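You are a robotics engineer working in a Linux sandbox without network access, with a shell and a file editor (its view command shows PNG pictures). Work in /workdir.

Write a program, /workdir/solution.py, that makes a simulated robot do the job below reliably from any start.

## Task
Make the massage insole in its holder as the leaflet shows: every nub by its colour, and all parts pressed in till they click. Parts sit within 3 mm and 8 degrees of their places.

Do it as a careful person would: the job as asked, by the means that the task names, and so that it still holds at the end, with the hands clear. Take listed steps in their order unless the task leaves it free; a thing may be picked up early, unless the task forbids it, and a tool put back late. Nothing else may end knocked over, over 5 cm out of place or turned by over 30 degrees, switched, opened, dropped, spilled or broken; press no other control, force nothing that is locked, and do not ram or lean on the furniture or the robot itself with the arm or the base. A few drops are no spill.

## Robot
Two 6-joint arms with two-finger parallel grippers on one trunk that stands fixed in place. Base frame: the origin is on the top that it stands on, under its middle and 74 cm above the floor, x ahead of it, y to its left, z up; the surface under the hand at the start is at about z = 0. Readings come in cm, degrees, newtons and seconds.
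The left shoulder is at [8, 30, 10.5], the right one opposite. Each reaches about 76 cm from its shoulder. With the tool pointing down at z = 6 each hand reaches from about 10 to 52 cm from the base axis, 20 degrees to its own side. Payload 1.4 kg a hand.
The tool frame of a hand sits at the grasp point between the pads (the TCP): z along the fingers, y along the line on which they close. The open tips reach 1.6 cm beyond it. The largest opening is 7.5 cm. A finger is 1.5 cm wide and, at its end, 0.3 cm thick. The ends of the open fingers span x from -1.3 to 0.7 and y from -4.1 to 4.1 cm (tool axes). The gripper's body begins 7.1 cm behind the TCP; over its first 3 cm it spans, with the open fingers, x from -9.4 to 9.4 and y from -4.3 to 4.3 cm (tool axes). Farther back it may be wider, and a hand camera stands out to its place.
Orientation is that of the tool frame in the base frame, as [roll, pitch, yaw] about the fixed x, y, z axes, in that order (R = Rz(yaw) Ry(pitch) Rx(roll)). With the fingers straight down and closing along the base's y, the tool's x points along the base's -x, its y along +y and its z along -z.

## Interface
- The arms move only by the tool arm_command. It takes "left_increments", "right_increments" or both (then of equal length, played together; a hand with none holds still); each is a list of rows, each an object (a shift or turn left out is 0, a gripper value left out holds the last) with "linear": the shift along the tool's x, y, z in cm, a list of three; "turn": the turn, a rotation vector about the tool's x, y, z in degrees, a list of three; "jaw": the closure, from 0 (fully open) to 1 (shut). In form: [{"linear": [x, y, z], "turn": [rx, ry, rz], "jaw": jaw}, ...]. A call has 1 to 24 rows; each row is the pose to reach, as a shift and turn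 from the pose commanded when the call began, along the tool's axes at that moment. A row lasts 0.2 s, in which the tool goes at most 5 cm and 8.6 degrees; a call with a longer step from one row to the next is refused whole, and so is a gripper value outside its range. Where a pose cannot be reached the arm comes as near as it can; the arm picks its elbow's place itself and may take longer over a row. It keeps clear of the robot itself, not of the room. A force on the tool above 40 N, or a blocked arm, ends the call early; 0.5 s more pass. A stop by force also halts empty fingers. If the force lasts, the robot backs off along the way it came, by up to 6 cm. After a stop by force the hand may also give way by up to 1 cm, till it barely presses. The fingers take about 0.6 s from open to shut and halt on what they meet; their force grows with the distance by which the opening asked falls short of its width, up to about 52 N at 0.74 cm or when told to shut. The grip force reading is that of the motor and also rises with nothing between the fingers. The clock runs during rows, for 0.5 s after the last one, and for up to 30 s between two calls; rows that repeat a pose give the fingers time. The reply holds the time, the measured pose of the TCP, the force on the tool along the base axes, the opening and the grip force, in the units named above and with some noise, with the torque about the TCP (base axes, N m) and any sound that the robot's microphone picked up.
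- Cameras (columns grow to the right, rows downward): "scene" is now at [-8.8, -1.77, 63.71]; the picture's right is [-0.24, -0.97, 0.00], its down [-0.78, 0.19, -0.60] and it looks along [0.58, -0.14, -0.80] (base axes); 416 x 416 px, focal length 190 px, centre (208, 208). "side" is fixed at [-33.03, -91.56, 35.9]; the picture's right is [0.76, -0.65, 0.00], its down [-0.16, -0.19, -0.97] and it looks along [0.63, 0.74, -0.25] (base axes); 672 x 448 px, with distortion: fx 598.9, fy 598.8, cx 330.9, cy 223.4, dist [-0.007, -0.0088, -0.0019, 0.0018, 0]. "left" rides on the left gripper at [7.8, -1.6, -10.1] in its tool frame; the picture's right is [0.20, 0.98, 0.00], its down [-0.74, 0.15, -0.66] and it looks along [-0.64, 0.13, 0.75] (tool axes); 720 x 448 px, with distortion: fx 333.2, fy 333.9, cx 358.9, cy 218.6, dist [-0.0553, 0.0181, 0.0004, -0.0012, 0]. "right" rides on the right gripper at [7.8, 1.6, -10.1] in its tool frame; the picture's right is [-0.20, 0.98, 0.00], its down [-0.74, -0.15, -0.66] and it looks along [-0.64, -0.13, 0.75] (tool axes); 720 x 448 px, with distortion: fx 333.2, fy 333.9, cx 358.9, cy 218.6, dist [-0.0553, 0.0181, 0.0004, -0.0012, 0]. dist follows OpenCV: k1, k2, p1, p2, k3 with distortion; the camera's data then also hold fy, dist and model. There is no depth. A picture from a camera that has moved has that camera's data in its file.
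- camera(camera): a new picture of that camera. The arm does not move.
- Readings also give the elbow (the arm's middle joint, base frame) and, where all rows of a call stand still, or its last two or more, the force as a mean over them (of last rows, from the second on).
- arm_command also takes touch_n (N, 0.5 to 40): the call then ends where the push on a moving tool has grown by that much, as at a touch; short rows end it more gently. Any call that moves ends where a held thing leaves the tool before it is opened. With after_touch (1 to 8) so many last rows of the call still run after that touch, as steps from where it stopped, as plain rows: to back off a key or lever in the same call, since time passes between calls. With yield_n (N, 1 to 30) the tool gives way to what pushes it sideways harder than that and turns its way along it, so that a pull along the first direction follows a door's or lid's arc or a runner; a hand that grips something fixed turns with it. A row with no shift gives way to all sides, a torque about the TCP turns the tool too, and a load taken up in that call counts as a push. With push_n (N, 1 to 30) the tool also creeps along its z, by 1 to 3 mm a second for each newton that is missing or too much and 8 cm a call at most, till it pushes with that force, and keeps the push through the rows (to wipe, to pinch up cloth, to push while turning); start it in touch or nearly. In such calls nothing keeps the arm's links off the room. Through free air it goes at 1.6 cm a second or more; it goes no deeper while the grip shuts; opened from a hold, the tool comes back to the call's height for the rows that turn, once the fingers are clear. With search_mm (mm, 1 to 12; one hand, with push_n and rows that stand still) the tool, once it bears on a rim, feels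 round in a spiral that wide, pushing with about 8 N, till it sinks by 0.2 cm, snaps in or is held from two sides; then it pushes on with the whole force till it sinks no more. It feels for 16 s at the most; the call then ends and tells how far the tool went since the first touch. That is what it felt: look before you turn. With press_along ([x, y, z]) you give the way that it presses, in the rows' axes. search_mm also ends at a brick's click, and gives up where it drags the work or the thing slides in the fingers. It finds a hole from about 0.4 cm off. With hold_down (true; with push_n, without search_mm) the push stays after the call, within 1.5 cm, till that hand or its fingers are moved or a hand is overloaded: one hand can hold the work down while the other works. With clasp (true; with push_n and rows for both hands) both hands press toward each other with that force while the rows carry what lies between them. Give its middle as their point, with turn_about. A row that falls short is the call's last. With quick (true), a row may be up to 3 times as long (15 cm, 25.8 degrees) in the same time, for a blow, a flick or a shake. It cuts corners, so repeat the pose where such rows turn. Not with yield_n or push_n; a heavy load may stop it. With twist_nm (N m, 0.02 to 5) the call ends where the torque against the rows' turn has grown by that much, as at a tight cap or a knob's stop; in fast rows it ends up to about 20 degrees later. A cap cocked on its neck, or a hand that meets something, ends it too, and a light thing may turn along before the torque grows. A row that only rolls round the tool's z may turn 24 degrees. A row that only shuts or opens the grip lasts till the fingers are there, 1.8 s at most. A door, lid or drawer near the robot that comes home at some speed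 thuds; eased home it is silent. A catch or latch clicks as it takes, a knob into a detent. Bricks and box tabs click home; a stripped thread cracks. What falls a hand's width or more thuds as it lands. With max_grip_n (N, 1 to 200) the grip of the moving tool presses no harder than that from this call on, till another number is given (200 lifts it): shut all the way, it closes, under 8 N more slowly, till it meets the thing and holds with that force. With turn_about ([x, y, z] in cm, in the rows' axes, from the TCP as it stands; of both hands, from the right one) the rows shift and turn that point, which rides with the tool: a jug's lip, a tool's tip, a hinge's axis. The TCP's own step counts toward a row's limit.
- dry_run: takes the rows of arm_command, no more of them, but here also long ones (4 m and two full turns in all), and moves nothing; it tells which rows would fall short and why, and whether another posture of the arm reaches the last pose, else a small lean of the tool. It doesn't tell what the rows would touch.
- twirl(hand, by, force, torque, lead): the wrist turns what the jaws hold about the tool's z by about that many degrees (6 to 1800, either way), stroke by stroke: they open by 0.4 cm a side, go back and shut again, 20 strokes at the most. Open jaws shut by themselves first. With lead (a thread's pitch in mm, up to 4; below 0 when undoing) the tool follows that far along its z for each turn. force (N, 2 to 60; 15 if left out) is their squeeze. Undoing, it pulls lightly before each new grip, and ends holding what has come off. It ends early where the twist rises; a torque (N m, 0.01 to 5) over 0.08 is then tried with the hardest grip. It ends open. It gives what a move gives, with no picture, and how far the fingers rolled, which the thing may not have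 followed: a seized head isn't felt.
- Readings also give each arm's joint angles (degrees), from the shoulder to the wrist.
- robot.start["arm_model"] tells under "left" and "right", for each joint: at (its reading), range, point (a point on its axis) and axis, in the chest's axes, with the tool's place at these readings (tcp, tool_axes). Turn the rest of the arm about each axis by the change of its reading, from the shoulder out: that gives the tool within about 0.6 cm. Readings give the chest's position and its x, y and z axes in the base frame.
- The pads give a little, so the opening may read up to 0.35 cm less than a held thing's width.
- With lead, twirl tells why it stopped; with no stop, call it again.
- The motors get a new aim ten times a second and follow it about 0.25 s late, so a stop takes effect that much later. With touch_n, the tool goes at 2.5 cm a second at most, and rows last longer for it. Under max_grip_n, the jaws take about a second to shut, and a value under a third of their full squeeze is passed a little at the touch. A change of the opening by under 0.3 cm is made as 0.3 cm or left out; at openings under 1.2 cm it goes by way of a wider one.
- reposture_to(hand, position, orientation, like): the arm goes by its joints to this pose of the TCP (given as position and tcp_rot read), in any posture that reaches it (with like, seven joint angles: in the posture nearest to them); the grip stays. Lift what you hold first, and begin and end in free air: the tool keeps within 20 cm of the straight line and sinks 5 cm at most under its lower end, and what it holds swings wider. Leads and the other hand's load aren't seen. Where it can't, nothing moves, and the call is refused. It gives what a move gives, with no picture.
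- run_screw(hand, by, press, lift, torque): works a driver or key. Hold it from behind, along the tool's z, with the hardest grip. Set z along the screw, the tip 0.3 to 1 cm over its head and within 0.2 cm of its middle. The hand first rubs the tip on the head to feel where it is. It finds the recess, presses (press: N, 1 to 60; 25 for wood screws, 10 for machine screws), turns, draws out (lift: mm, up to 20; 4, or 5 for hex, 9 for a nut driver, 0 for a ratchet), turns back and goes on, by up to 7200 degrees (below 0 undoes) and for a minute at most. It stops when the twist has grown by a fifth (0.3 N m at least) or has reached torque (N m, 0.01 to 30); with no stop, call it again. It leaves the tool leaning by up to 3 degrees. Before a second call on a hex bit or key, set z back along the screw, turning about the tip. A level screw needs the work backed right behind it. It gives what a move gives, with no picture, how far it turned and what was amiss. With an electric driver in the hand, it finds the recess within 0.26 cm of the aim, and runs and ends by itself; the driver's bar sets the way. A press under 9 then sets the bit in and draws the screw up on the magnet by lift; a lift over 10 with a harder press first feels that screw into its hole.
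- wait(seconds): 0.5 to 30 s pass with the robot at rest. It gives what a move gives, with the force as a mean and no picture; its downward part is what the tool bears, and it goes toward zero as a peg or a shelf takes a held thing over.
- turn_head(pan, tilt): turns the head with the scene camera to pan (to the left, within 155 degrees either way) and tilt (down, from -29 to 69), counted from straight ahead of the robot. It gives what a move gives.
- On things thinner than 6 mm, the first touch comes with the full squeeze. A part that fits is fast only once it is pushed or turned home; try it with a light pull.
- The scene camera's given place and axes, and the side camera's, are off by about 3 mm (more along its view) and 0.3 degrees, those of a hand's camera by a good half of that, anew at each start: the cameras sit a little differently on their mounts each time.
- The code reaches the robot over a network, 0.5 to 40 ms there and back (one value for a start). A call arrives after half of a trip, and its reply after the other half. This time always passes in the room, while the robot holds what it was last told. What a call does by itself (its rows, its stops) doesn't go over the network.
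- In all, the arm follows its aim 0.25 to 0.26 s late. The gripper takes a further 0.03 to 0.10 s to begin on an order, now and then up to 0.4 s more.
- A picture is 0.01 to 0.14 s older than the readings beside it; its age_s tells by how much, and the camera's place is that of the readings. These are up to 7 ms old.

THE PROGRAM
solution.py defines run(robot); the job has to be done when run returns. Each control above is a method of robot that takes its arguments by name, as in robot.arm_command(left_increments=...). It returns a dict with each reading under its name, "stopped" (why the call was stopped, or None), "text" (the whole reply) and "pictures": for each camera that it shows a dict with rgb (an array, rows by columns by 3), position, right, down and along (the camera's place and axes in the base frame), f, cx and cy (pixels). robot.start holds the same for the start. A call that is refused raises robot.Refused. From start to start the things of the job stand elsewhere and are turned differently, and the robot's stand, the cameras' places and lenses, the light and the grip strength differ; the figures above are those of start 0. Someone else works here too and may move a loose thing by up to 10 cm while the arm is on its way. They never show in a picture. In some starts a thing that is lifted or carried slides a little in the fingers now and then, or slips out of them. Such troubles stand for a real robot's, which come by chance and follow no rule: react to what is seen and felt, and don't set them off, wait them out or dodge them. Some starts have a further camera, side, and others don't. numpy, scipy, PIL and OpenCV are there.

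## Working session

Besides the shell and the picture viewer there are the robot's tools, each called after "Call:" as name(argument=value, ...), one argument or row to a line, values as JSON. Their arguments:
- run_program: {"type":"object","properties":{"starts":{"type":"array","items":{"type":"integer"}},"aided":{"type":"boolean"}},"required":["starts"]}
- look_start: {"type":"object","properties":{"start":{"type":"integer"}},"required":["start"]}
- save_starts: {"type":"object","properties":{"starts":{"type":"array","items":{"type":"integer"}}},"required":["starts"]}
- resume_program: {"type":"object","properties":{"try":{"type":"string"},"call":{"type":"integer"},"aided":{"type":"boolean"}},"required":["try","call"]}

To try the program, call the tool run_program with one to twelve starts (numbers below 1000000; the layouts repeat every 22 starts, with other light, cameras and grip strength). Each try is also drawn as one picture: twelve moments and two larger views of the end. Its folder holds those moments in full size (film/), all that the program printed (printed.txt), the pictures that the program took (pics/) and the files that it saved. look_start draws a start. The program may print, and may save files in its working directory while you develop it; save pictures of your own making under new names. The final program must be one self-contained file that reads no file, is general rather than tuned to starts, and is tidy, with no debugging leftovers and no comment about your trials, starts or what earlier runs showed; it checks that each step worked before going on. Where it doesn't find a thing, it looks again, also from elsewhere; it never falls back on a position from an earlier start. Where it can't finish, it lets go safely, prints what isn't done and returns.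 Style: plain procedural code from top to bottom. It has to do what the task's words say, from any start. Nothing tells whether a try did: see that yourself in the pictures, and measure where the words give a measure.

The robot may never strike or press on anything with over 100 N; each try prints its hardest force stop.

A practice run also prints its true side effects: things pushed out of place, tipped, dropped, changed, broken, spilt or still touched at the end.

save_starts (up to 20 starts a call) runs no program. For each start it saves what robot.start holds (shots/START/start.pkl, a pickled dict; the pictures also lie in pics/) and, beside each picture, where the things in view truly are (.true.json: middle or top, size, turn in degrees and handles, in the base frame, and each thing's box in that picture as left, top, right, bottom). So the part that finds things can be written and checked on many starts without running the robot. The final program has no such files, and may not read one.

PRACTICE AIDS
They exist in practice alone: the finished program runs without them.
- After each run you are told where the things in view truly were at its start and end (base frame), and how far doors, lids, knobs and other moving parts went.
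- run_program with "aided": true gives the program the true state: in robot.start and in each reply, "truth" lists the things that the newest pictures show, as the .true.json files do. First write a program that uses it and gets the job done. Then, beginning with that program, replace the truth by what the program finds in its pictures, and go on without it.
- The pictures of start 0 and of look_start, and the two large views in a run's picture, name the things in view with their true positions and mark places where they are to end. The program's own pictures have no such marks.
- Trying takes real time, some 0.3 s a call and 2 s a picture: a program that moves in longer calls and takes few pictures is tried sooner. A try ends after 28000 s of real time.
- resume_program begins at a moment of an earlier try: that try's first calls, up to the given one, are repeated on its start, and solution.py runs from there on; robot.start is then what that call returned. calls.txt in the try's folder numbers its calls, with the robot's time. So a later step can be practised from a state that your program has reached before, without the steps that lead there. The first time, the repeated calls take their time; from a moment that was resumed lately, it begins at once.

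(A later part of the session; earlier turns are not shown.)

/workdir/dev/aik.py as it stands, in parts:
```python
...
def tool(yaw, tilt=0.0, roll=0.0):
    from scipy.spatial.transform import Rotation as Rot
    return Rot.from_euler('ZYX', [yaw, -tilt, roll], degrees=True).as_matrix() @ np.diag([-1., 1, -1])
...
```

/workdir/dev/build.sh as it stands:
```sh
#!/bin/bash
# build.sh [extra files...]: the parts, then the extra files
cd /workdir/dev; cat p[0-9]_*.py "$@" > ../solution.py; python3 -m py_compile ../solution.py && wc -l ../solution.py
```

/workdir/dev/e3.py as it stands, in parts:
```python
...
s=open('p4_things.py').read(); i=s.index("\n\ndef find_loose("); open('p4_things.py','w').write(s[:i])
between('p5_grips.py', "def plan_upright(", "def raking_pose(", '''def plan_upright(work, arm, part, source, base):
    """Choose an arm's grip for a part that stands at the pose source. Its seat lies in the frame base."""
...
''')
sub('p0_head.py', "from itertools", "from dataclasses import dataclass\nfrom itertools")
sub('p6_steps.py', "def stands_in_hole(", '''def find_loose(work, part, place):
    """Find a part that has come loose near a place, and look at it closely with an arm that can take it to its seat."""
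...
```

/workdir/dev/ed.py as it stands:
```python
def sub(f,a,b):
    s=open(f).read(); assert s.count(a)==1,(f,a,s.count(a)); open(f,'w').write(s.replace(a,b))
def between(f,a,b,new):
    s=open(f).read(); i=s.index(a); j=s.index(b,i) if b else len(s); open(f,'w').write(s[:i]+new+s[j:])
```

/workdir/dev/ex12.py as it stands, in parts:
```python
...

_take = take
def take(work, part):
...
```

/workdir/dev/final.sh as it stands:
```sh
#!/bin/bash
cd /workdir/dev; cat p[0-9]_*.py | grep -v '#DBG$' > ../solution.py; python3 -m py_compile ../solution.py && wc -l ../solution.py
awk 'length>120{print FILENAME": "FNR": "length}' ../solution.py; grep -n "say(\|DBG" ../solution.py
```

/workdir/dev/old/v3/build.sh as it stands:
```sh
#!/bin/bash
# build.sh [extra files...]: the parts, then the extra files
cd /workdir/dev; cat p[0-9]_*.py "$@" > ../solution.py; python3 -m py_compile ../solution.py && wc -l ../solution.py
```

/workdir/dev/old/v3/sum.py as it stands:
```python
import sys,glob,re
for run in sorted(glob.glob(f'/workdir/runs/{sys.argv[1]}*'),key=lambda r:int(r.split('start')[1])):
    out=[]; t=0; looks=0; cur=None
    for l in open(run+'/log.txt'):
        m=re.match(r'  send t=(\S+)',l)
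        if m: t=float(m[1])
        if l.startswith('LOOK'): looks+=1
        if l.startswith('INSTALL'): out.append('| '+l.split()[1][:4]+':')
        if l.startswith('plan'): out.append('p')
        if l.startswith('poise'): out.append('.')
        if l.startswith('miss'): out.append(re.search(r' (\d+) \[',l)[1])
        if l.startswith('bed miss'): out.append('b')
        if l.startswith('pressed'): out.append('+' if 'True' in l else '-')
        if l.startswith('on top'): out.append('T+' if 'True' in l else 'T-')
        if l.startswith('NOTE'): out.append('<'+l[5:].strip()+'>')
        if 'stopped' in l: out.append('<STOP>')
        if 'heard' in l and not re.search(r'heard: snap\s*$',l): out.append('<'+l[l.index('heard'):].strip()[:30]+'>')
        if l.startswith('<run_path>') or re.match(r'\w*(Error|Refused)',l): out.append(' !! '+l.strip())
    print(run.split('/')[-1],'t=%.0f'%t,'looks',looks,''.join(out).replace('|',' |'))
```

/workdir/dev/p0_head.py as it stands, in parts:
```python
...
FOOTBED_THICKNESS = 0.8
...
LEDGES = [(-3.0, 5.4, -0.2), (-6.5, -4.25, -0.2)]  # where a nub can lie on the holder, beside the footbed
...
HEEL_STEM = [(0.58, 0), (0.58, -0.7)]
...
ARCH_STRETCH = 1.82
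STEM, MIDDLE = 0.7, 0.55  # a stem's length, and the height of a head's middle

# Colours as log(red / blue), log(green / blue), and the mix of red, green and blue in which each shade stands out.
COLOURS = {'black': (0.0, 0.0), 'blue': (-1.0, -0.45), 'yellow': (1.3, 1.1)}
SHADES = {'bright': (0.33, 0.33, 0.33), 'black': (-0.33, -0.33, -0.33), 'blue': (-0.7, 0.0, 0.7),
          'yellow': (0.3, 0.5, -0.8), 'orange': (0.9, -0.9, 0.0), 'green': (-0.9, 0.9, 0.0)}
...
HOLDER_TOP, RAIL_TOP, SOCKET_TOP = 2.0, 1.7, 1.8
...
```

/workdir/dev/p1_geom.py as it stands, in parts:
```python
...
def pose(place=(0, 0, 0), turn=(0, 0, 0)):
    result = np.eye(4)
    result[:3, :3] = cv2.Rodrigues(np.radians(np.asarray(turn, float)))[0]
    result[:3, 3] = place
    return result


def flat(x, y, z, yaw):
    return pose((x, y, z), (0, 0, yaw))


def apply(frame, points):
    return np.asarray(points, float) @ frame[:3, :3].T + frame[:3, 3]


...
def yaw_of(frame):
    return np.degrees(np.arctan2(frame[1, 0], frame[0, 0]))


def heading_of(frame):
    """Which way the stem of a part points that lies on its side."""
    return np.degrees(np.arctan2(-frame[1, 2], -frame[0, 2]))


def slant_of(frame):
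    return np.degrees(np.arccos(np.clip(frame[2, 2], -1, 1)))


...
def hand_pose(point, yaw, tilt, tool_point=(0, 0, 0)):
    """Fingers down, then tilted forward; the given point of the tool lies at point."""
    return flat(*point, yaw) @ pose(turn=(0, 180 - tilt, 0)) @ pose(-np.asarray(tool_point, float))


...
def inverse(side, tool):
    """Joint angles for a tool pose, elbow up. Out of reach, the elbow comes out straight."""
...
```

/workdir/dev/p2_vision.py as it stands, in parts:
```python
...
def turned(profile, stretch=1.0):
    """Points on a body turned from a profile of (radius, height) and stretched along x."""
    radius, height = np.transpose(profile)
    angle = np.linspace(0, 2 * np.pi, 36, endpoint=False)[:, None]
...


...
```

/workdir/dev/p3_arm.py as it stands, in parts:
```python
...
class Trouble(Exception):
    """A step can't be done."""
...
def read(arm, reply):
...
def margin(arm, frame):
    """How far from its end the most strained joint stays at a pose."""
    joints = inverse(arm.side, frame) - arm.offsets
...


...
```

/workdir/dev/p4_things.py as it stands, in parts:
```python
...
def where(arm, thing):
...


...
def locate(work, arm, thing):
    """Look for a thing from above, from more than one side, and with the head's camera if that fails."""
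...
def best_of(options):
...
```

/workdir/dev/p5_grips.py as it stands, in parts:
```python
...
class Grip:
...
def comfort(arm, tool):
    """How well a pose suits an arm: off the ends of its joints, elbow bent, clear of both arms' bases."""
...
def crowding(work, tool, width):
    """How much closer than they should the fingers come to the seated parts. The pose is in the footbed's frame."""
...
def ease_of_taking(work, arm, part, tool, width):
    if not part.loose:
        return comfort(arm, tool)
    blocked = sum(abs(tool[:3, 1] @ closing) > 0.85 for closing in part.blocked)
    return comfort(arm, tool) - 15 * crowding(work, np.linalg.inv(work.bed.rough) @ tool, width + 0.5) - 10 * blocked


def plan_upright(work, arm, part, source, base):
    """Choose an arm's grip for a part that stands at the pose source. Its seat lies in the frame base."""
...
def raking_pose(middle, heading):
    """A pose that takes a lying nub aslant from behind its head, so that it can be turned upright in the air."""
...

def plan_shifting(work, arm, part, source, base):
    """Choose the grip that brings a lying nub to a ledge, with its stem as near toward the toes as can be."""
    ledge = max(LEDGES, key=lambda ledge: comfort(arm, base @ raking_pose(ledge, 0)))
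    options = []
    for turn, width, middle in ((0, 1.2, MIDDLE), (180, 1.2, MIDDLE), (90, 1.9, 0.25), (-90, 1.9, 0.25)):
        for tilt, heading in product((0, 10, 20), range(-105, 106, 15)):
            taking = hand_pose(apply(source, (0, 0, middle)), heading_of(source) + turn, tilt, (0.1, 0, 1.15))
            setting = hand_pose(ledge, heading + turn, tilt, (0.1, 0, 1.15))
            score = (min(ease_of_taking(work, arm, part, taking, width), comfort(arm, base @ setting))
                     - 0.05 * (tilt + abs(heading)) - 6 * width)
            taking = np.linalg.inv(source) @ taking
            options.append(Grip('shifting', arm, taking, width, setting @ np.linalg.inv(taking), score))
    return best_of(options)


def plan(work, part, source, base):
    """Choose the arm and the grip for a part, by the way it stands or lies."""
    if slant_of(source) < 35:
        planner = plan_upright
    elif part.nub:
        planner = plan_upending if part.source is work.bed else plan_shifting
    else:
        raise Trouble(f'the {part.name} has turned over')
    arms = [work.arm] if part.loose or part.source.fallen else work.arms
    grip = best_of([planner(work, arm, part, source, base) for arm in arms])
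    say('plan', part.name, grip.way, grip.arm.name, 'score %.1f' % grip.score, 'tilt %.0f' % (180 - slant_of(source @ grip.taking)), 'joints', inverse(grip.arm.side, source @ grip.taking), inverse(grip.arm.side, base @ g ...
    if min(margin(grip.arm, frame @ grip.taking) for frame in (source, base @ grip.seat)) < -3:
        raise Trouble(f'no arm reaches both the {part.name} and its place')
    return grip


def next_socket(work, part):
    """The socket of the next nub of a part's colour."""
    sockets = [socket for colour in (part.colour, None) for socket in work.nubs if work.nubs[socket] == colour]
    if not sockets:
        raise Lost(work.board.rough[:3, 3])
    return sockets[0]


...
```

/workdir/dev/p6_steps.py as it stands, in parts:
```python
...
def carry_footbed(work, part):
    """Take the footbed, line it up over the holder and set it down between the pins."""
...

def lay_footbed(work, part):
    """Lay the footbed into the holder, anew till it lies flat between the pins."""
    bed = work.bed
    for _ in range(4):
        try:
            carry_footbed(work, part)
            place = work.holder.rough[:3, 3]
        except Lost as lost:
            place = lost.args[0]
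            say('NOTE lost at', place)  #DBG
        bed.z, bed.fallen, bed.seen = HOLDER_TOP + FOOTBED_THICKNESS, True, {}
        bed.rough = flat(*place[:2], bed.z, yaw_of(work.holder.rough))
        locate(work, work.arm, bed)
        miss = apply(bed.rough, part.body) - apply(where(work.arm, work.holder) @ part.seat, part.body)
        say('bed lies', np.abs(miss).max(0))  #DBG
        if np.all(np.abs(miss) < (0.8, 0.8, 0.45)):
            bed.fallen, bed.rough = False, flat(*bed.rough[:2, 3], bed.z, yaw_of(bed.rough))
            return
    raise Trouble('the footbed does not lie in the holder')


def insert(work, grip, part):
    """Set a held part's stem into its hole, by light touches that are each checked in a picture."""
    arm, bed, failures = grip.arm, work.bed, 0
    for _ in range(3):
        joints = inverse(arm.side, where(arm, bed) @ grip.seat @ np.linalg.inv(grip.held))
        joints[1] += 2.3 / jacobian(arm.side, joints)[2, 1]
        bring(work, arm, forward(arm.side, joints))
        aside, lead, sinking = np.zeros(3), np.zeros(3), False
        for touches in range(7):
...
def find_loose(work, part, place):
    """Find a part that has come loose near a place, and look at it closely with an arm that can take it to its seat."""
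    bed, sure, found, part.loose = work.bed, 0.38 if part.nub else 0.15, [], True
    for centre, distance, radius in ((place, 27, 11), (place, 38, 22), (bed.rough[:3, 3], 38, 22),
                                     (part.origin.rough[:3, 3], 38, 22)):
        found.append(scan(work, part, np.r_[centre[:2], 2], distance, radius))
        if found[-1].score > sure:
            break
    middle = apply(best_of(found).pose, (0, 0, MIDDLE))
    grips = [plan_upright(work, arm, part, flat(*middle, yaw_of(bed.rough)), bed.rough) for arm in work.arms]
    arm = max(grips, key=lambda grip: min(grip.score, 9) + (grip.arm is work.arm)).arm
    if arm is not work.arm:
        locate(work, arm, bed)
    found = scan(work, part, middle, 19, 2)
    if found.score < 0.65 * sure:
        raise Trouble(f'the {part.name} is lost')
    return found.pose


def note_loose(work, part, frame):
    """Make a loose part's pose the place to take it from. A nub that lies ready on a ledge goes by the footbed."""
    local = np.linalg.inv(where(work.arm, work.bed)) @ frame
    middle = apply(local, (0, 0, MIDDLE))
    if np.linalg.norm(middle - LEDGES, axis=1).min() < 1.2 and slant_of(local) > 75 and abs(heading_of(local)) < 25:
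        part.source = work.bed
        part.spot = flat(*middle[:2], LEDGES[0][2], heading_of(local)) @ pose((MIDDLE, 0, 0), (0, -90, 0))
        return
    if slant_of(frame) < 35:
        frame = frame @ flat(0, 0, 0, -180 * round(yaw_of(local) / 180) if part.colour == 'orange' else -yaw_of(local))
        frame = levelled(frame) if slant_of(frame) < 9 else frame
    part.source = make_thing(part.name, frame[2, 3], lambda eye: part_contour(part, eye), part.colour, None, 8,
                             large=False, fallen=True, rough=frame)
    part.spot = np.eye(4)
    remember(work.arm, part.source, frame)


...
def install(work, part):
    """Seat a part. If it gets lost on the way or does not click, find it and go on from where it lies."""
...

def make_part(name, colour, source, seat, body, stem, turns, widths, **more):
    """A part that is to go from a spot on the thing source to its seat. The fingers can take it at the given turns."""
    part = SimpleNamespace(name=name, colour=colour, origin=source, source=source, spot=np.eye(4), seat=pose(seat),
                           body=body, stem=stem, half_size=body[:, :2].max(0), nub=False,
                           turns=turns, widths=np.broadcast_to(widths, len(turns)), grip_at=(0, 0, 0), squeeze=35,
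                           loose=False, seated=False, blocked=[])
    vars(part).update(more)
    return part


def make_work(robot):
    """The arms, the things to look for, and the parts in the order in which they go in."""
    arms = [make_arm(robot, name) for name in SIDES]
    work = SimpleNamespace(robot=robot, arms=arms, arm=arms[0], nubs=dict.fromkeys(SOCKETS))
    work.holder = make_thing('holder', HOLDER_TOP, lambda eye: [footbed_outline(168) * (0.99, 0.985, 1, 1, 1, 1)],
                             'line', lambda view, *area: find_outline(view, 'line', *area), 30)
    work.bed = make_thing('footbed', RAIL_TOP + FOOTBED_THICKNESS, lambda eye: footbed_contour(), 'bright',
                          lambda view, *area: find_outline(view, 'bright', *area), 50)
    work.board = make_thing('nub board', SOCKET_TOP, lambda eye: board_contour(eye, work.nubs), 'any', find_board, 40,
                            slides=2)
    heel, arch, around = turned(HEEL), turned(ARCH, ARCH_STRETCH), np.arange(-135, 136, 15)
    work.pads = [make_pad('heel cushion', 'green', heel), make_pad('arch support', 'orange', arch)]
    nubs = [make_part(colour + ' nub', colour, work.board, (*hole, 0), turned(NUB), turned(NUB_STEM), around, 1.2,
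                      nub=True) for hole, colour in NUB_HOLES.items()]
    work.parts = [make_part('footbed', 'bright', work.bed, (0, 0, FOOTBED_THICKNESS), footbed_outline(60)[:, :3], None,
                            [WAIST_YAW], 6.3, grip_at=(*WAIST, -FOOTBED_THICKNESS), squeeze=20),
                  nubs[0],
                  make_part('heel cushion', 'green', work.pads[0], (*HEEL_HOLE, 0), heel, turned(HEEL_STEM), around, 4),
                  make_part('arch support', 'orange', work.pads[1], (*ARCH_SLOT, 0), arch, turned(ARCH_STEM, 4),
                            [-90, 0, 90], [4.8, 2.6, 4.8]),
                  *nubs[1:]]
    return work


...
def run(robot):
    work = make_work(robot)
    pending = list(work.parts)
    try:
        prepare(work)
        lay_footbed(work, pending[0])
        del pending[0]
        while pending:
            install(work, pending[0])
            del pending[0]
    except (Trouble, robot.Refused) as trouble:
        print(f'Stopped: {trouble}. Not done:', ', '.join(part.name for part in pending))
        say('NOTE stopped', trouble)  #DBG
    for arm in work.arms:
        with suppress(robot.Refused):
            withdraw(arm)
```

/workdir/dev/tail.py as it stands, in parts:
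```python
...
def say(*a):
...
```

```bash
cd /workdir/dev; cat > /tmp/e.py <<'EOF'
from ed import *
sub('p5_grips.py','''    blocked = sum(abs(tool[:3, 1] @ closing) > 0.85 for closing in part.blocked)
    return comfort(arm, tool) - 15 * crowding(work, np.linalg.inv(work.bed.rough) @ tool, width + 0.5) - 10 * blocked
''','''    crowded = crowding(work, np.linalg.inv(work.bed.rough) @ tool, width + 0.5)
    blocked = sum(abs(tool[:3, 1] @ closing) > 0.85 for closing in part.blocked)
    askew = 25 * abs(tool[2, 1]) + 0.3 * max(145 - slant_of(tool), 0)
    return comfort(arm, tool) - 15 * crowded - 10 * blocked - askew
''')
between('p5_grips.py','def plan_shifting(','def next_socket(','''def plan_shifting(work, arm, part, source, base):
    """Choose the grip that brings a lying nub to a ledge, with its stem as near toward the toes as can be."""
    options = []
    for (turn, width, middle), tilt in product(LYING_GRIPS, (0, 10, 20)):
        taking = hand_pose(apply(source, (0, 0, middle)), heading_of(source) + turn, tilt, (0.1, 0, 1.15))
        ease, taking = ease_of_taking(work, arm, part, taking, width), np.linalg.inv(source) @ taking
        for ledge, heading in product(LEDGES, range(-105, 106, 15)):
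            setting = hand_pose(ledge, heading + turn, tilt, (0.1, 0, 1.15))
            eases = [ease, comfort(arm, base @ setting), comfort(arm, base @ raking_pose(ledge, 0))]
            score = min(eases) + 0.07 * sum(eases) - 0.05 * (tilt + abs(heading)) - 3 * (abs(heading) > 15)
            options.append(Grip('shifting', arm, taking, width, setting @ np.linalg.inv(taking),
                                score - 6 * (width - 1.2)))
    return best_of(options)


def stands(part, frame):
    return slant_of(frame) < (35 if part.nub else 55)


def plan(work, part, source, base):
    """Choose the arm and the grip for a part, by the way it stands or lies."""
    if stands(part, source):
        planner = plan_upright
    elif part.nub:
        planner = plan_upending if part.source is work.bed else plan_shifting
    else:
        raise Trouble(f'the {part.name} has turned over')
    arms = [work.arm] if part.loose or part.source.fallen else work.arms
    grip = best_of([planner(work, arm, part, source, base) for arm in arms])
    say('plan', part.name, grip.way, grip.arm.name, 'score %.1f' % grip.score, 'tilt %.0f' % (180 - slant_of(source @ grip.taking)), 'joints', inverse(grip.arm.side, source @ grip.taking), inverse(grip.arm.side, base @ grip.seat @ grip.taking))  #DBG
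    if min(margin(grip.arm, frame @ grip.taking) for frame in (source, base @ grip.seat)) < -3:
        raise Trouble(f'no arm reaches both the {part.name} and its place')
    return grip


''')
sub('p0_head.py','''STEM, MIDDLE = 0.7, 0.55  # a stem's length, and the height of a head's middle
''','''STEM, MIDDLE = 0.7, 0.55  # a stem's length, and the height of a head's middle

# The ways to take a nub that lies on its side: the hand's turn from its stem, its width, and where along its axis.
LYING_GRIPS = [(0, 1.2, MIDDLE), (180, 1.2, MIDDLE), (90, 1.9, 0.25), (-90, 1.9, 0.25)]
''')
sub('p6_steps.py','''    middle = apply(best_of(found).pose, (0, 0, MIDDLE))
    grips = [plan_upright(work, arm, part, flat(*middle, yaw_of(bed.rough)), bed.rough) for arm in work.arms]
''','''    frame = best_of(found).pose
    middle = apply(frame, (0, 0, MIDDLE))
    if part.nub and not stands(part, frame):
        grips = [plan_shifting(work, arm, part, frame, bed.rough) for arm in work.arms]
    else:
        grips = [plan_upright(work, arm, part, flat(*middle, yaw_of(bed.rough)), bed.rough) for arm in work.arms]
''')
sub('p6_steps.py','''    if slant_of(frame) < 35:
        frame = frame @''','''    if stands(part, frame):
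        frame = frame @''')
sub('p6_steps.py','slant_of(frame) < 9\n\n\ndef try','slant_of(frame) < 16\n\n\ndef try')
between('p6_steps.py','def make_part(','def make_work(','''def make_part(name, colour, source, seat, body, stem, turns, widths, **more):
    """A part that is to go from a spot on the thing source to its seat.

    The fingers can take it at the given turns. Its attitudes are the turns from upright in which it can rest.
    """
    part = SimpleNamespace(name=name, colour=colour, origin=source, source=source, spot=np.eye(4), seat=pose(seat),
                           body=body, stem=stem, half_size=body[:, :2].max(0), nub=False, attitudes=[],
                           turns=turns, widths=np.broadcast_to(widths, len(turns)), grip_at=(0, 0, 0), squeeze=35,
                           loose=False, seated=False, blocked=[])
    vars(part).update(more)
    return part


''')
sub('p6_steps.py','''nub=True) for hole''','''nub=True, attitudes=[(0, 0, 0), (0, 90, 0)]) for hole''')
sub('p6_steps.py','''turned(HEEL_STEM), around, 4),''','''turned(HEEL_STEM), around, 4,
                            attitudes=[(0, 0, 0), (0, 28, 0)]),''')
sub('p6_steps.py','''[-90, 0, 90], [4.8, 2.6, 4.8]),''','''[-90, 0, 90], [4.8, 2.6, 4.8], attitudes=[(0, 0, 0), (34, 0, 0), (90, 0, 0)]),''')
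between('p6_steps.py','def lay_footbed(','def insert(','''def misplacement(work, arm, part):
    """Look at the footbed. Gives how far its rim lies from its seat in the holder, along x, y and z."""
    locate(work, arm, work.bed)
    miss = apply(where(arm, work.bed), part.body) - apply(where(arm, work.holder) @ part.seat, part.body)
    say('bed lies', np.abs(miss).max(0))  #DBG
    return np.abs(miss).max(0)


def lay_footbed(work, part):
    """Lay the footbed into the holder, anew till it lies flat between the pins. Gives the arm that did it."""
    bed = work.bed
    for _ in range(4):
        try:
            carry_footbed(work, part)
            place = work.holder.rough[:3, 3]
        except Lost as lost:
            place = lost.args[0]
            say('NOTE lost at', place)  #DBG
        bed.z, bed.fallen, bed.seen = HOLDER_TOP + FOOTBED_THICKNESS, True, {}
        bed.rough = flat(*place[:2], bed.z, yaw_of(work.holder.rough))
        if np.all(misplacement(work, work.arm, part) < (0.8, 0.8, 0.45)):
            bed.fallen, bed.rough = False, flat(*bed.rough[:2, 3], bed.z, yaw_of(bed.rough))
            return work.arm
    raise Trouble('the footbed does not lie in the holder')


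def check_footbed(work, arm, part):
    """Lay the footbed again if the work on it has moved it out of its seat."""
    locate(work, arm, work.holder) if False else None
    if misplacement(work, arm, part)[:2].max() > 1.2:
        work.bed.fallen = True
        locate(work, arm, work.bed)
        lay_footbed(work, part)


'''.replace("    locate(work, arm, work.holder) if False else None\n",""))
sub('p6_steps.py','''        lay_footbed(work, pending[0])
        del pending[0]
        while pending:
            install(work, pending[0])
            del pending[0]
''','''        arm = lay_footbed(work, footbed)
        pending.remove(footbed)
''' if False else '''        arm = lay_footbed(work, pending[0])
        del pending[0]
        while pending:
            install(work, pending[0])
            del pending[0]
        pending = work.parts[:1]
        check_footbed(work, arm, pending[0])
''')
EOF
PYTHONPATH=. python3 /tmp/e.py; ./final.sh; grep -n "def fit" -A3 tail.py
```

```text
1418 ../solution.py
25:def fit(view, shape, guess, spread, kind, *a, **k):
26-    r = _fit(view, shape, guess, spread, kind, *a, **k)
27-    if sys._getframe(1).f_code.co_name == '<listcomp>' and sys._getframe(2).f_code.co_name == 'fit_loose' or sys._getframe(1).f_code.co_name == 'fit_loose': return r
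28-    say('  fit', getattr(view, 'index', '-'), kind, 'n', r.count, 'share %.2f' % r.share, 'at', r.pose[:3, 3], 'yaw %.1f slant %.1f' % (yaw_of(r.pose), slant_of(r.pose)), 'moved', difference(r.pose, guess), 'sd', np.sqrt(np.diag(r.covariance)))
```

```bash
cd /workdir/dev; python3 - <<'EOF'
s=open('ex12.py').read()
s=s[:s.index('_take = take')]
s+='''
_misplacement, _forced = misplacement, [False]
def misplacement(work, arm, part):
    m = _misplacement(work, arm, part)
    if work.parts[-1].seated and not _forced[0]:
        _forced[0] = True
        say('NOTE forced relay')
        return m + 5
    return m
'''
open('ex13.py','w').write(s)
EOF
./build.sh tail.py ex13.py
```

```text
1522 ../solution.py
```

Call:
run_program(
  starts=[3,10,11,14,16,17],
)

```text
start 3: the program ran to its end; ended at 846 s after 570 calls; force stops 0; side effects: none; picture: runs/028_start3/film.png
truly, at the start (base frame, cm): insole holder middle [30.6, 5.7, 1.5], turned -91.0 degrees; moulded footbed middle [31.9, 25.9, 2.1], turned -92.0 degrees; heel cushion middle [25.3, 38.9, 1.9], turned -92.0 degrees; arch support middle [37.3, 38.5, 2.1], turned -92.0 degrees; black massage nub middle [27.7, -13.5, 2.1], turned -91.0 degrees; yellow massage nub middle [39.7, -13.7, 2.1], turned -91.0 degrees; blue massage nub middle [21.7, -13.4, 2.1], turned -91.0 degrees; black massage nub middle [33.5, -19.6, 2.1], turned -91.0 degrees; yellow massage nub middle [27.5, -19.5, 2.1], turned -91.0 degrees; yellow massage nub middle [21.5, -19.4, 2.1], turned -91.0 degrees; blue massage nub middle [33.4, -25.6, 2.1], turned -91.0 degrees; blue massage nub middle [27.4, -25.5, 2.1], turned -91.0 degrees; black massage nub middle [21.4, -25.4, 2.1], turned -91.0 degrees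; black massage nub middle [33.7, -13.6, 2.1], turned -91.0 degrees; footbed board middle [32.1, 31.7, 0.9], turned -92.0 degrees; nub board middle [30.5, -21.1, 0.9], turned -91.0 degrees
truly, at the end (base frame, cm): insole holder middle [30.6, 5.7, 1.5], turned -91.0 degrees; moulded footbed middle [30.5, 4.9, 2.4], turned -91.0 degrees; heel cushion middle [20.7, 6.0, 2.9], turned -97.0 degrees; arch support middle [28.1, 5.0, 3.1], turned -91.0 degrees; black massage nub middle [38.4, 4.9, 3.1], turned -91.0 degrees; yellow massage nub middle [40.9, 3.5, 3.1], turned -74.0 degrees; blue massage nub middle [34.6, 1.7, 3.1], turned -90.0 degrees; black massage nub middle [32.4, 4.7, 3.1], turned -30.0 degrees; yellow massage nub middle [37.8, 1.9, 3.1], turned -75.0 degrees; yellow massage nub middle [34.9, 7.6, 3.1], turned 180.0 degrees; blue massage nub middle [38.1, 7.8, 3.1], turned -59.0 degrees; blue massage nub middle [35.4, 4.6, 3.1], turned -53.0 degrees; black massage nub middle [24.2, 5.7, 3.1], turned -17.0 degrees; black massage nub middle [41.2, 6.4, 3.1], turned -77.0 degrees; work t-shirt middle [30.2, 68.2, 4.8], its own corners (two of the hem, then the upper outer ends) [[31.1, 58.8, 0.8], [28.3, 69.2, 0.6], [43.1, 60.1, 1.6], [24.3, 61.3, 0.5]], the middle of its top edge [33.5, 79.2, 0.8], 12% lying open; laundry tub middle [32.5, 69.0, 4.3], turned 0.0 degrees

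start 10: the program ran to its end; ended at 745 s after 502 calls; force stops 0; side effects: none; picture: runs/028_start10/film.png
truly, at the start (base frame, cm): insole holder middle [30.9, -19.0, 1.5], turned -92.0 degrees; moulded footbed middle [31.3, 7.2, 2.1], turned -89.0 degrees; heel cushion middle [23.9, 19.8, 1.9], turned -89.0 degrees; arch support middle [35.9, 20.1, 2.1], turned -89.0 degrees; black massage nub middle [28.0, -34.0, 2.1], turned -90.0 degrees; yellow massage nub middle [40.0, -34.0, 2.1], turned -90.0 degrees; blue massage nub middle [22.0, -34.0, 2.1], turned -90.0 degrees; black massage nub middle [34.0, -40.0, 2.1], turned -90.0 degrees; yellow massage nub middle [28.0, -40.0, 2.1], turned -90.0 degrees; yellow massage nub middle [22.0, -40.0, 2.1], turned -90.0 degrees; blue massage nub middle [34.0, -46.0, 2.1], turned -90.0 degrees; blue massage nub middle [28.0, -46.0, 2.1], turned -90.0 degrees; black massage nub middle [22.0, -46.0, 2.1], turned -90.0 degrees; black massage nub middle [34.0, -34.0, 2.1], turned -90.0 degrees; footbed board middle [31.1, 13.0, 0.9], turned -89.0 degrees; work t-shirt middle [30.2, 48.2, 4.8], its own corners (two of the hem, then the upper outer ends) [[31.1, 38.8, 0.8], [28.3, 49.2, 0.6], [43.1, 40.1, 1.6], [24.3, 41.3, 0.5]], the middle of its top edge [33.5, 59.2, 0.8], 12% lying open
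truly, at the end (base frame, cm): insole holder middle [30.9, -19.0, 1.5], turned -92.0 degrees; moulded footbed middle [30.9, -19.9, 2.4], turned -91.0 degrees; heel cushion middle [21.1, -18.7, 2.9], turned -71.0 degrees; arch support middle [28.5, -19.7, 3.1], turned -89.0 degrees; black massage nub middle [38.8, -20.0, 3.1], turned -62.0 degrees; yellow massage nub middle [41.3, -21.4, 3.1], turned -76.0 degrees; blue massage nub middle [35.0, -23.1, 3.1], turned -9.0 degrees; black massage nub middle [32.8, -20.1, 3.1], turned -62.0 degrees; yellow massage nub middle [38.2, -23.0, 3.1], turned -62.0 degrees; yellow massage nub middle [35.3, -17.2, 3.1], turned -1.0 degrees; blue massage nub middle [38.5, -17.1, 3.1], turned -31.0 degrees; blue massage nub middle [35.8, -20.2, 3.1], turned -46.0 degrees; black massage nub middle [24.6, -19.0, 3.1], turned -16.0 degrees; black massage nub middle [41.6, -18.4, 3.1], turned -75.0 degrees; work t-shirt middle [30.2, 48.2, 4.8], its own corners (two of the hem, then the upper outer ends) [[31.1, 38.8, 0.8], [28.3, 49.2, 0.6], [43.1, 40.1, 1.6], [24.3, 41.3, 0.5]], the middle of its top edge [33.5, 59.2, 0.8], 12% lying open; laundry tub middle [32.5, 49.0, 4.3], turned 0.0 degrees

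start 11: the program ran to its end; ended at 791 s after 503 calls; force stops 0; side effects: none; picture: runs/028_start11/film.png
truly, at the start (base frame, cm): insole holder middle [31.6, 8.7, 1.5], turned -92.0 degrees; moulded footbed middle [31.8, 26.5, 2.1], turned -91.0 degrees; heel cushion middle [25.0, 39.4, 1.9], turned -91.0 degrees; arch support middle [37.0, 39.2, 2.1], turned -91.0 degrees; black massage nub middle [24.9, -15.2, 2.1], turned -77.0 degrees; yellow massage nub middle [36.6, -12.6, 2.1], turned -77.0 degrees; blue massage nub middle [19.0, -16.5, 2.1], turned -77.0 degrees; black massage nub middle [32.0, -19.8, 2.1], turned -77.0 degrees; yellow massage nub middle [26.2, -21.1, 2.1], turned -77.0 degrees; yellow massage nub middle [20.3, -22.4, 2.1], turned -77.0 degrees; blue massage nub middle [33.3, -25.6, 2.1], turned -77.0 degrees; blue massage nub middle [27.5, -26.9, 2.1], turned -77.0 degrees; black massage nub middle [21.6, -28.2, 2.1], turned -77.0 degrees; black massage nub middle [30.7, -13.9, 2.1], turned -77.0 degrees; footbed board middle [31.9, 32.3, 0.9], turned -91.0 degrees; nub board middle [29.4, -21.9, 0.9], turned -77.0 degrees
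truly, at the end (base frame, cm): insole holder middle [31.6, 8.7, 1.5], turned -92.0 degrees; moulded footbed middle [31.7, 7.9, 2.4], turned -92.0 degrees; heel cushion middle [21.9, 9.2, 2.9], turned -91.0 degrees; arch support middle [29.2, 8.1, 3.1], turned -92.0 degrees; black massage nub middle [39.5, 7.8, 3.1], turned -152.0 degrees; yellow massage nub middle [42.1, 6.3, 3.1], turned 120.0 degrees; blue massage nub middle [35.7, 4.6, 3.1], turned -137.0 degrees; black massage nub middle [33.5, 7.6, 3.1], turned -133.0 degrees; yellow massage nub middle [38.9, 4.7, 3.1], turned -163.0 degrees; yellow massage nub middle [36.1, 10.5, 3.2], turned -22.0 degrees; blue massage nub middle [39.3, 10.7, 3.2], turned -42.0 degrees; blue massage nub middle [36.5, 7.6, 3.1], turned -23.0 degrees; black massage nub middle [25.4, 8.9, 3.1], turned -1.0 degrees; black massage nub middle [42.4, 9.3, 3.2], turned -51.0 degrees; work t-shirt middle [30.2, 68.2, 4.8], its own corners (two of the hem, then the upper outer ends) [[31.1, 58.8, 0.8], [28.3, 69.2, 0.6], [43.1, 60.1, 1.6], [24.3, 61.3, 0.5]], the middle of its top edge [33.5, 79.2, 0.8], 12% lying open; laundry tub middle [32.5, 69.0, 4.3], turned 0.0 degrees

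start 14: the program ran to its end; ended at 1196 s after 777 calls; force stops 0; side effects: none; picture: runs/028_start14/film.png
truly, at the start (base frame, cm): insole holder middle [32.4, -18.4, 1.5], turned -86.0 degrees; moulded footbed middle [31.9, 6.0, 2.1], turned -91.0 degrees; heel cushion middle [25.1, 18.9, 1.9], turned -91.0 degrees; arch support middle [37.1, 18.7, 2.1], turned -91.0 degrees; black massage nub middle [27.4, -34.9, 2.1], turned -92.0 degrees; yellow massage nub middle [39.4, -35.2, 2.1], turned -92.0 degrees; blue massage nub middle [21.4, -34.7, 2.1], turned -92.0 degrees; black massage nub middle [33.2, -41.0, 2.1], turned -92.0 degrees; yellow massage nub middle [27.2, -40.9, 2.1], turned -92.0 degrees; yellow massage nub middle [21.2, -40.7, 2.1], turned -92.0 degrees; blue massage nub middle [33.0, -47.0, 2.1], turned -92.0 degrees; blue massage nub middle [27.0, -46.9, 2.1], turned -92.0 degrees; black massage nub middle [21.0, -46.7, 2.1], turned -92.0 degrees; black massage nub middle [33.4, -35.0, 2.1], turned -92.0 degrees; work t-shirt middle [30.2, 48.2, 4.8], its own corners (two of the hem, then the upper outer ends) [[31.1, 38.8, 0.8], [28.3, 49.2, 0.6], [43.1, 40.1, 1.6], [24.3, 41.3, 0.5]], the middle of its top edge [33.5, 59.2, 0.8], 12% lying open; footbed board middle [32.0, 11.8, 0.9], turned -91.0 degrees
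truly, at the end (base frame, cm): insole holder middle [32.4, -18.4, 1.5], turned -86.0 degrees; moulded footbed middle [32.4, -19.2, 2.4], turned -86.0 degrees; heel cushion middle [22.5, -18.9, 2.9], turned -82.0 degrees; arch support middle [29.9, -19.3, 3.1], turned -86.0 degrees; black massage nub middle [40.2, -18.5, 3.1], turned -56.0 degrees; yellow massage nub middle [29.0, -14.0, 2.6], turned 108.0 degrees; blue massage nub middle [36.7, -22.0, 3.1], turned -10.0 degrees; black massage nub middle [34.2, -19.3, 3.1], turned -56.0 degrees; yellow massage nub middle [39.9, -21.5, 3.1], turned -41.0 degrees; yellow massage nub middle [36.5, -16.1, 3.1], turned -10.0 degrees; blue massage nub middle [39.7, -15.5, 3.1], turned -41.0 degrees; blue massage nub middle [37.2, -19.0, 3.1], turned -40.0 degrees; black massage nub middle [26.0, -18.9, 3.1], turned -54.0 degrees; black massage nub middle [42.8, -16.6, 3.1], turned -56.0 degrees; work t-shirt middle [30.2, 48.2, 4.8], its own corners (two of the hem, then the upper outer ends) [[31.1, 38.8, 0.8], [28.3, 49.2, 0.6], [43.1, 40.1, 1.6], [24.3, 41.3, 0.5]], the middle of its top edge [33.5, 59.2, 0.8], 12% lying open; laundry tub middle [32.5, 49.0, 4.3], turned 0.0 degrees
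Stopped: the yellow nub does not click in. Not done: yellow nub

start 16: the program ran to its end; ended at 709 s after 449 calls; force stops 0; side effects: none; picture: runs/028_start16/film.png
truly, at the start (base frame, cm): insole holder middle [36.2, 6.3, 1.5], turned -101.0 degrees; moulded footbed middle [36.1, 27.7, 2.1], turned -90.0 degrees; heel cushion middle [29.0, 40.5, 1.9], turned -90.0 degrees; arch support middle [41.0, 40.5, 2.1], turned -90.0 degrees; black massage nub middle [31.1, -15.9, 2.1], turned -89.0 degrees; yellow massage nub middle [43.1, -15.6, 2.1], turned -89.0 degrees; blue massage nub middle [25.1, -16.0, 2.1], turned -89.0 degrees; black massage nub middle [37.3, -21.7, 2.1], turned -89.0 degrees; yellow massage nub middle [31.3, -21.9, 2.1], turned -89.0 degrees; yellow massage nub middle [25.3, -22.0, 2.1], turned -89.0 degrees; blue massage nub middle [37.4, -27.7, 2.1], turned -89.0 degrees; blue massage nub middle [31.4, -27.9, 2.1], turned -89.0 degrees; black massage nub middle [25.4, -28.0, 2.1], turned -89.0 degrees; black massage nub middle [37.1, -15.7, 2.1], turned -89.0 degrees; footbed board middle [36.0, 33.5, 0.9], turned -90.0 degrees; nub board middle [34.3, -23.3, 0.9], turned -89.0 degrees
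truly, at the end (base frame, cm): insole holder middle [36.2, 6.3, 1.5], turned -101.0 degrees; moulded footbed middle [36.1, 5.6, 2.4], turned -101.0 degrees; heel cushion middle [26.7, 8.5, 2.9], turned -102.0 degrees; arch support middle [33.8, 6.2, 3.1], turned -101.0 degrees; black massage nub middle [43.9, 4.2, 3.1], turned -71.0 degrees; yellow massage nub middle [46.1, 2.3, 3.1], turned -65.0 degrees; blue massage nub middle [39.6, 1.7, 3.1], turned -11.0 degrees; black massage nub middle [37.9, 5.0, 3.1], turned -131.0 degrees; yellow massage nub middle [42.8, 1.3, 3.1], turned -55.0 degrees; yellow massage nub middle [41.0, 7.5, 3.1], turned -101.0 degrees; blue massage nub middle [44.2, 7.1, 3.1], turned -33.0 degrees; blue massage nub middle [40.9, 4.5, 3.1], turned -41.0 degrees; black massage nub middle [30.1, 7.6, 3.1], turned 30.0 degrees; black massage nub middle [46.9, 5.2, 3.1], turned -69.0 degrees; work t-shirt middle [35.2, 68.2, 4.8], its own corners (two of the hem, then the upper outer ends) [[36.1, 58.8, 0.8], [33.3, 69.2, 0.6], [48.1, 60.1, 1.6], [29.3, 61.3, 0.5]], the middle of its top edge [38.5, 79.2, 0.8], 12% lying open; laundry tub middle [37.5, 69.0, 4.3], turned 0.0 degrees

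start 17: the program ran to its end; ended at 762 s after 519 calls; force stops 0; side effects: none; picture: runs/028_start17/film.png
truly, at the start (base frame, cm): insole holder middle [31.8, -19.9, 1.5], turned -93.0 degrees; moulded footbed middle [31.6, 6.5, 2.1], turned -89.0 degrees; heel cushion middle [24.5, 19.2, 1.9], turned -89.0 degrees; arch support middle [36.5, 19.3, 2.1], turned -89.0 degrees; black massage nub middle [26.0, -35.5, 2.1], turned -87.0 degrees; yellow massage nub middle [38.0, -35.0, 2.1], turned -87.0 degrees; blue massage nub middle [20.0, -35.8, 2.1], turned -87.0 degrees; black massage nub middle [32.3, -41.3, 2.1], turned -87.0 degrees; yellow massage nub middle [26.3, -41.5, 2.1], turned -87.0 degrees; yellow massage nub middle [20.3, -41.8, 2.1], turned -87.0 degrees; blue massage nub middle [32.6, -47.3, 2.1], turned -87.0 degrees; blue massage nub middle [26.6, -47.5, 2.1], turned -87.0 degrees; black massage nub middle [20.6, -47.8, 2.1], turned -87.0 degrees; black massage nub middle [32.0, -35.3, 2.1], turned -87.0 degrees; footbed board middle [31.5, 12.3, 0.9], turned -89.0 degrees; work t-shirt middle [30.2, 48.2, 4.8], its own corners (two of the hem, then the upper outer ends) [[31.1, 38.8, 0.8], [28.3, 49.2, 0.6], [43.1, 40.1, 1.6], [24.3, 41.3, 0.5]], the middle of its top edge [33.5, 59.2, 0.8], 12% lying open
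truly, at the end (base frame, cm): insole holder middle [31.8, -19.9, 1.5], turned -93.0 degrees; moulded footbed middle [31.7, -20.7, 2.4], turned -93.0 degrees; heel cushion middle [21.9, -19.2, 2.9], turned -99.0 degrees; arch support middle [29.2, -20.5, 3.1], turned -94.0 degrees; black massage nub middle [39.5, -21.1, 3.1], turned -33.0 degrees; yellow massage nub middle [42.0, -22.6, 3.1], turned -79.0 degrees; blue massage nub middle [35.6, -24.1, 3.1], turned 27.0 degrees; black massage nub middle [33.5, -21.0, 3.1], turned -34.0 degrees; yellow massage nub middle [38.8, -24.0, 3.1], turned -48.0 degrees; yellow massage nub middle [36.2, -18.2, 3.1], turned 27.0 degrees; blue massage nub middle [39.3, -18.1, 3.1], turned -33.0 degrees; blue massage nub middle [36.5, -21.2, 3.1], turned -33.0 degrees; black massage nub middle [25.4, -19.6, 3.1], turned -3.0 degrees; black massage nub middle [42.4, -19.6, 3.1], turned -63.0 degrees; work t-shirt middle [30.2, 48.2, 4.8], its own corners (two of the hem, then the upper outer ends) [[31.1, 38.8, 0.8], [28.3, 49.2, 0.6], [43.1, 40.1, 1.6], [24.3, 41.3, 0.5]], the middle of its top edge [33.5, 59.2, 0.8], 12% lying open; laundry tub middle [32.5, 49.0, 4.3], turned 0.0 degrees
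```

```bash
cd /workdir/dev; ./final.sh; python3 sum.py 028 | sed 's/<lost in hand>/h/g; s/<slid[^>]*>/~/g; s/<moved[^>]*>/M/g; s/<lost at[^>]*>/L/g; s/\.//g'; grep -h "bed lies" ../runs/028_*/log.txt
```

```text
1418 ../solution.py
028_start3 t=846 looks 137 ppp~bLM[033 129 108]pbbbbb[02  015 03 ] | blac:ppp0123+ | heel:pp<staged transit>LSSp012+ | arch:pp<staged transit>LSSph0h1h2h3h4h5h6h0h1h2h3h4h5h6h0h1h2h3LSSp0~12+ | blac:p012+ | blac:p01+ | blac:p<bad grip 127>p<staged hover>LSST+ | blue:p<staged transit>LSSp012+ | blue:p0h1+ | blue:p01+ | yell:ph01+ | yell:p01+ | yell:p0h1+[001 009 037]<forced relay>p<heard: pop, pop><heard: snap, snap>hhbhbhbhb[03  03  043]
028_start10 t=745 looks 122 pppbbb[007 021 033] | blac:pp01+ | heel:ppp<staged transit>LSSp<bad grip 00>pLSSpp01+ | arch:pp<staged hover>LSSpp012345LSSp01+ | blac:p01+ | blac:p01+ | blac:p~0~1+ | blue:p<staged hover>LSST+ | blue:p01+ | blue:p012+ | yell:p01+ | yell:p01+ | yell:p<staged low>LSST+[004 017 027]<forced relay>p<heard: pop>hhbhbhbhbhbhb[009 026 032]
028_start11 t=791 looks 119 pppb[003 014 027] | blac:ppp0h12+ | heel:pp<staged transit>LSSp01-T+ | arch:pp<staged hover>LSSp01+ | blac:p01+ | blac:pp01+ | blac:pp01+ | blue:p<staged hover>LSSsSSu~01-T+ | blue:p0h1+ | blue:p01+ | yell:p01+ | yell:p01+ | yell:p<staged transit>LSSssSSu~01-T+[014 024 03 ]<forced relay>p<heard: pop, pop, pop>hhbhb[014 03  034]
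028_start14 t=1196 looks 226 pppbbbbb[023 035 025] | blac:pp<staged transit>LSSsSSSu01-T+ | heel:ppp<staged transit>LSSp~0~123+ | arch:pp<staged transit>LSSp0123+ | blac:p01+ | blac:p01+ | blac:p01+ | blue:p01+ | blue:p01+ | blue:p01+ | yell:p01+ | yell:p0123+ | yell:p<staged transit>LSSsSSuuuuuuuuuuLSSuuuuuuuuuuLSSuuuuuuuuuuLSSuuuuuuuuuuLSSuuuuuuuuuuLSSuuuuuuuuuuLSSuuuuuuuuuuLSS<stopped the yellow nub does not click in><STOP>
028_start16 t=709 looks 113 pppb~bbb[01  013 02 ] | blac:ppp<staged hover>LSSsSSSSSu012-T+ | heel:pp<staged hover>LSST+ | arch:pp<staged hover>LSSp012+ | blac:pp01+ | blac:p01+ | blac:p01+ | blue:p01h2+ | blue:p01h2+ | blue:p01+ | yell:p0h1+ | yell:p0h1+ | yell:p0h1+[018 03  021]<forced relay>p<heard: pop>hhbhbhb[01  03  023]
028_start17 t=762 looks 126 pppb[033 026 032] | blac:pp<bad grip 148>p01+ | heel:ppppp<staged hover>LSSp012+ | arch:pp<staged transit>LSSp012+ | blac:pp001+ | blac:pp01+ | blac:pp01+ | blue:pp01+ | blue:p01+ | blue:pp01+ | yell:p01+ | yell:pp01+ | yell:pp<staged hover>LSST-SSSp001234560123+[016 009 023]<forced relay>p<heard: pop>hhbhb[019 024 022]
bed lies [0.07 0.21 0.33]
bed lies [0.04 0.17 0.27]
bed lies [0.09 0.26 0.32]
bed lies [0.03 0.14 0.27]
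bed lies [0.14 0.24 0.3 ]
bed lies [0.14 0.3  0.34]
bed lies [0.23 0.35 0.25]
bed lies [0.1  0.13 0.2 ]
bed lies [0.18 0.3  0.21]
bed lies [0.1  0.3  0.23]
bed lies [0.33 0.26 0.32]
bed lies [0.16 0.09 0.23]
bed lies [0.19 0.24 0.22]
bed lies [0.33 1.29 1.08]
bed lies [0.2  0.15 0.3 ]
bed lies [0.01 0.09 0.37]
bed lies [0.3  0.3  0.43]
```

```bash
cd /workdir/dev; grep -c "pop" ../runs/02[35]_*/log.txt | grep -v ":0"; grep -h -B3 -A1 "heard: pop" ../runs/028_start11/log.txt ../runs/028_start10/log.txt| cut -c1-230; echo; grep -n "upending" ../runs/028_start14/log.txt | sed -n 2,4p | cut -c1-200; n=$(grep -n "upending" ../runs/028_start14/log.txt | sed -n 2p | cut -d: -f1); sed -n "$((n-2)),$((n+22))p" ../runs/028_start14/log.txt | cut -c1-230
```

```text
../runs/023_start37/log.txt:1
../runs/025_start51/log.txt:1
  send t=771.3 left 4 None  at [27.62  9.19  3.74] slack [ 0.1   0.41  0.54 -0.34 -0.32  0.08] F [-0.4, -0.2, 1.6] gap 7.5 0.0  
LOOK 115 left
  fit 115 bright n 103 share 1.00 at [32.08  8.59  2.76] yaw -1.4 slant 0.1 moved [-0.12 -0.15 -0.01 -0.01  0.1  -0.28] sd [0.01 0.   0.01 0.22 0.11 0.03]
  send t=772.7 left 4 1.0 {'max_grip_n': 20} at [27.66  9.24  3.72] slack [ 0.15  0.12  0.11 -0.05 -0.09  0.04] F [-3.5, 1.0, 0.0] gap 6.13 22.7  heard: pop, pop, pop
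held [-4.46  0.24  0.95] wanted [-4.51  0.34  1.02]
--
  send t=714.6 right 4 None  at [ 26.79 -19.53   3.76] slack [-0.41  0.26  0.76 -0.53 -0.59 -0.12] F [-0.4, 1.8, 1.5] gap 7.5 0.2  
LOOK 114 right
  fit 114 bright n 59 share 0.73 at [ 31.23 -20.05   2.76] yaw -0.5 slant 0.8 moved [-0.04 -0.02  0.02  0.03  0.   -0.02] sd [0.01 0.01 0.02 0.24 0.16 0.07]
  send t=715.9 right 4 1.0 {'max_grip_n': 20} at [ 26.8  -19.54   3.77] slack [-0.13  0.15  0.19 -0.12 -0.23 -0.04] F [2.5, 0.7, 1.1] gap 6.2 24.9  heard: pop
held [-4.45  0.29  0.99] wanted [-4.51  0.34  1.02]

864:plan yellow nub upending right score 11.1 tilt 48 joints [ 44.17 -23.82 154.38   4.36 108.61  17.65] [ 36.41  42.72  78.58  73.23 123.31 -64.73]
871:plan yellow nub upending right score 11.1 tilt 48 joints [ 44.17 -23.82 154.38   4.36 108.61  17.65] [ 36.41  42.72  78.58  73.23 123.31 -64.73]
877:plan yellow nub upending right score 11.1 tilt 48 joints [ 44.09 -23.76 154.33   4.42 108.82  17.88] [ 36.16  42.75  78.53  73.34 123.27 -64.57]
  learn right [-0.02 -0.41  0.23 -2.41 -2.93 -0.02] left over z 0.02 slant 0.67
scan yellow nub [ 0.46  0.69  0.34  0.44  0.69  0.31 -0.12 -0.11 -0.09 -0.12 -0.12 -0.09 -0.1  -0.08 -0.09  0.45  0.69  0.31] [ 29.35 -13.4    2.79] slant 90 heading 19
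plan yellow nub upending right score 11.1 tilt 48 joints [ 44.17 -23.82 154.38   4.36 108.61  17.65] [ 36.41  42.72  78.58  73.23 123.31 -64.73]
  send t=726.4 right 12 None  at [ 28.55 -13.72   7.94] slack [ 0.46 -0.47  0.55 -0.47  0.75  0.68] F [1.1, 1.3, 1.1] gap 7.49 0.1  
  send t=727.3 right 1 0.65  at [ 28.53 -13.84   5.86] slack [ 0.36  0.2   0.49 -0.59  0.22  0.33] F [-0.1, 1.4, 2.7] gap 4.77 0.0  
LOOK 115 right
  fit 115 bright n 65 share 0.60 at [ 33.2  -18.36   2.87] yaw 5.1 slant 1.0 moved [ 0.07  0.11  0.05  0.27  0.19 -0.37] sd [0.01 0.01 0.01 0.1  0.07 0.05]
  fit 115 bright n 27 share 0.36 at [ 29.82 -20.17   2.9 ] yaw 14.1 slant 1.2 moved [ 0.49  0.1   0.1   1.18 -0.29  0.62] sd [0.31 0.02 0.03 0.5  0.21 0.22]
  fit 115 bright n 27 share 0.35 at [ 44.42 -17.1    2.25] yaw 9.6 slant 2.8 moved [ 1.29  0.03 -0.55  1.09  2.53  0.05] sd [0.11 0.02 0.02 0.28 0.18 0.16]
plan yellow nub upending right score 11.1 tilt 48 joints [ 44.17 -23.82 154.38   4.36 108.61  17.65] [ 36.41  42.72  78.58  73.23 123.31 -64.73]
  send t=728.5 right 2 None  at [ 28.49 -13.61  11.05] slack [-0.19 -0.58 -0.54  0.69  0.08  0.19] F [-0.1, -1.5, -2.5] gap 2.67 0.0  
  send t=730.8 right 9 0.0  at [ 29.34 -19.57  16.95] slack [-0.33  0.37 -0.61  0.3  -0.57 -0.27] F [-1.8, 0.5, -0.6] gap 7.47 0.0  
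LOOK 116 right
  fit 116 bright n 124 share 1.00 at [ 33.13 -18.57   2.72] yaw 5.1 slant 0.5 moved [ 0.2  -0.1  -0.08  0.46  0.09 -0.4 ] sd [0.03 0.01 0.04 0.46 0.2  0.07]
  learn right [-0.02 -0.42  0.2  -2.42 -2.93 -0.03] left over z -0.06 slant 0.48
plan yellow nub upending right score 11.1 tilt 48 joints [ 44.09 -23.76 154.33   4.42 108.82  17.88] [ 36.16  42.75  78.53  73.34 123.27 -64.57]
  send t=733.3 right 9 None  at [ 28.57 -13.84   8.04] slack [ 0.7  -0.06  0.55 -0.7   1.08  0.6 ] F [1.1, 0.0, 1.9] gap 7.47 0.0  
  send t=734.8 right 1 0.65  at [ 28.41 -13.95   5.65] slack [ 0.34  0.51  0.14 -0.64  0.45  0.19] F [-1.4, -3.5, -0.7] gap 2.58 0.1  
LOOK 117 right
  fit 117 bright n 55 share 0.48 at [ 33.22 -18.27   2.95] yaw 5.3 slant 0.3 moved [ 0.07  0.29  0.21 -0.22 -0.03  0.21] sd [0.02 0.01 0.02 0.17 0.08 0.06]
  fit 117 bright n 35 share 0.49 at [ 29.36 -19.94   3.01] yaw 12.1 slant 2.1 moved [0.21 0.22 0.21 1.92 0.75 0.93] sd [0.22 0.02 0.03 0.38 0.15 0.2 ]
  fit 117 bright n 43 share 0.55 at [ 42.54 -22.62   2.52] yaw -6.4 slant 3.9 moved [ 0.39 -0.06 -0.28  2.61  2.85 -3.63] sd [0.07 0.02 0.01 0.19 0.12 0.14]
plan yellow nub upending right score 11.1 tilt 48 joints [ 44.09 -23.76 154.33   4.42 108.82  17.88] [ 36.16  42.75  78.53  73.34 123.27 -64.57]
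  send t=736.0 right 2 None  at [ 28.42 -14.05  10.93] slack [ 0.52 -0.28 -0.87  0.63  0.61  0.39] F [-0.5, -1.2, -2.4] gap 2.58 0.0  
  send t=738.5 right 9 0.0  at [ 29.34 -19.75  16.9 ] slack [-0.04  0.62 -0.98  0.56 -0.38 -0.28] F [-4.4, -0.4, -2.0] gap 7.5 0.0  
```

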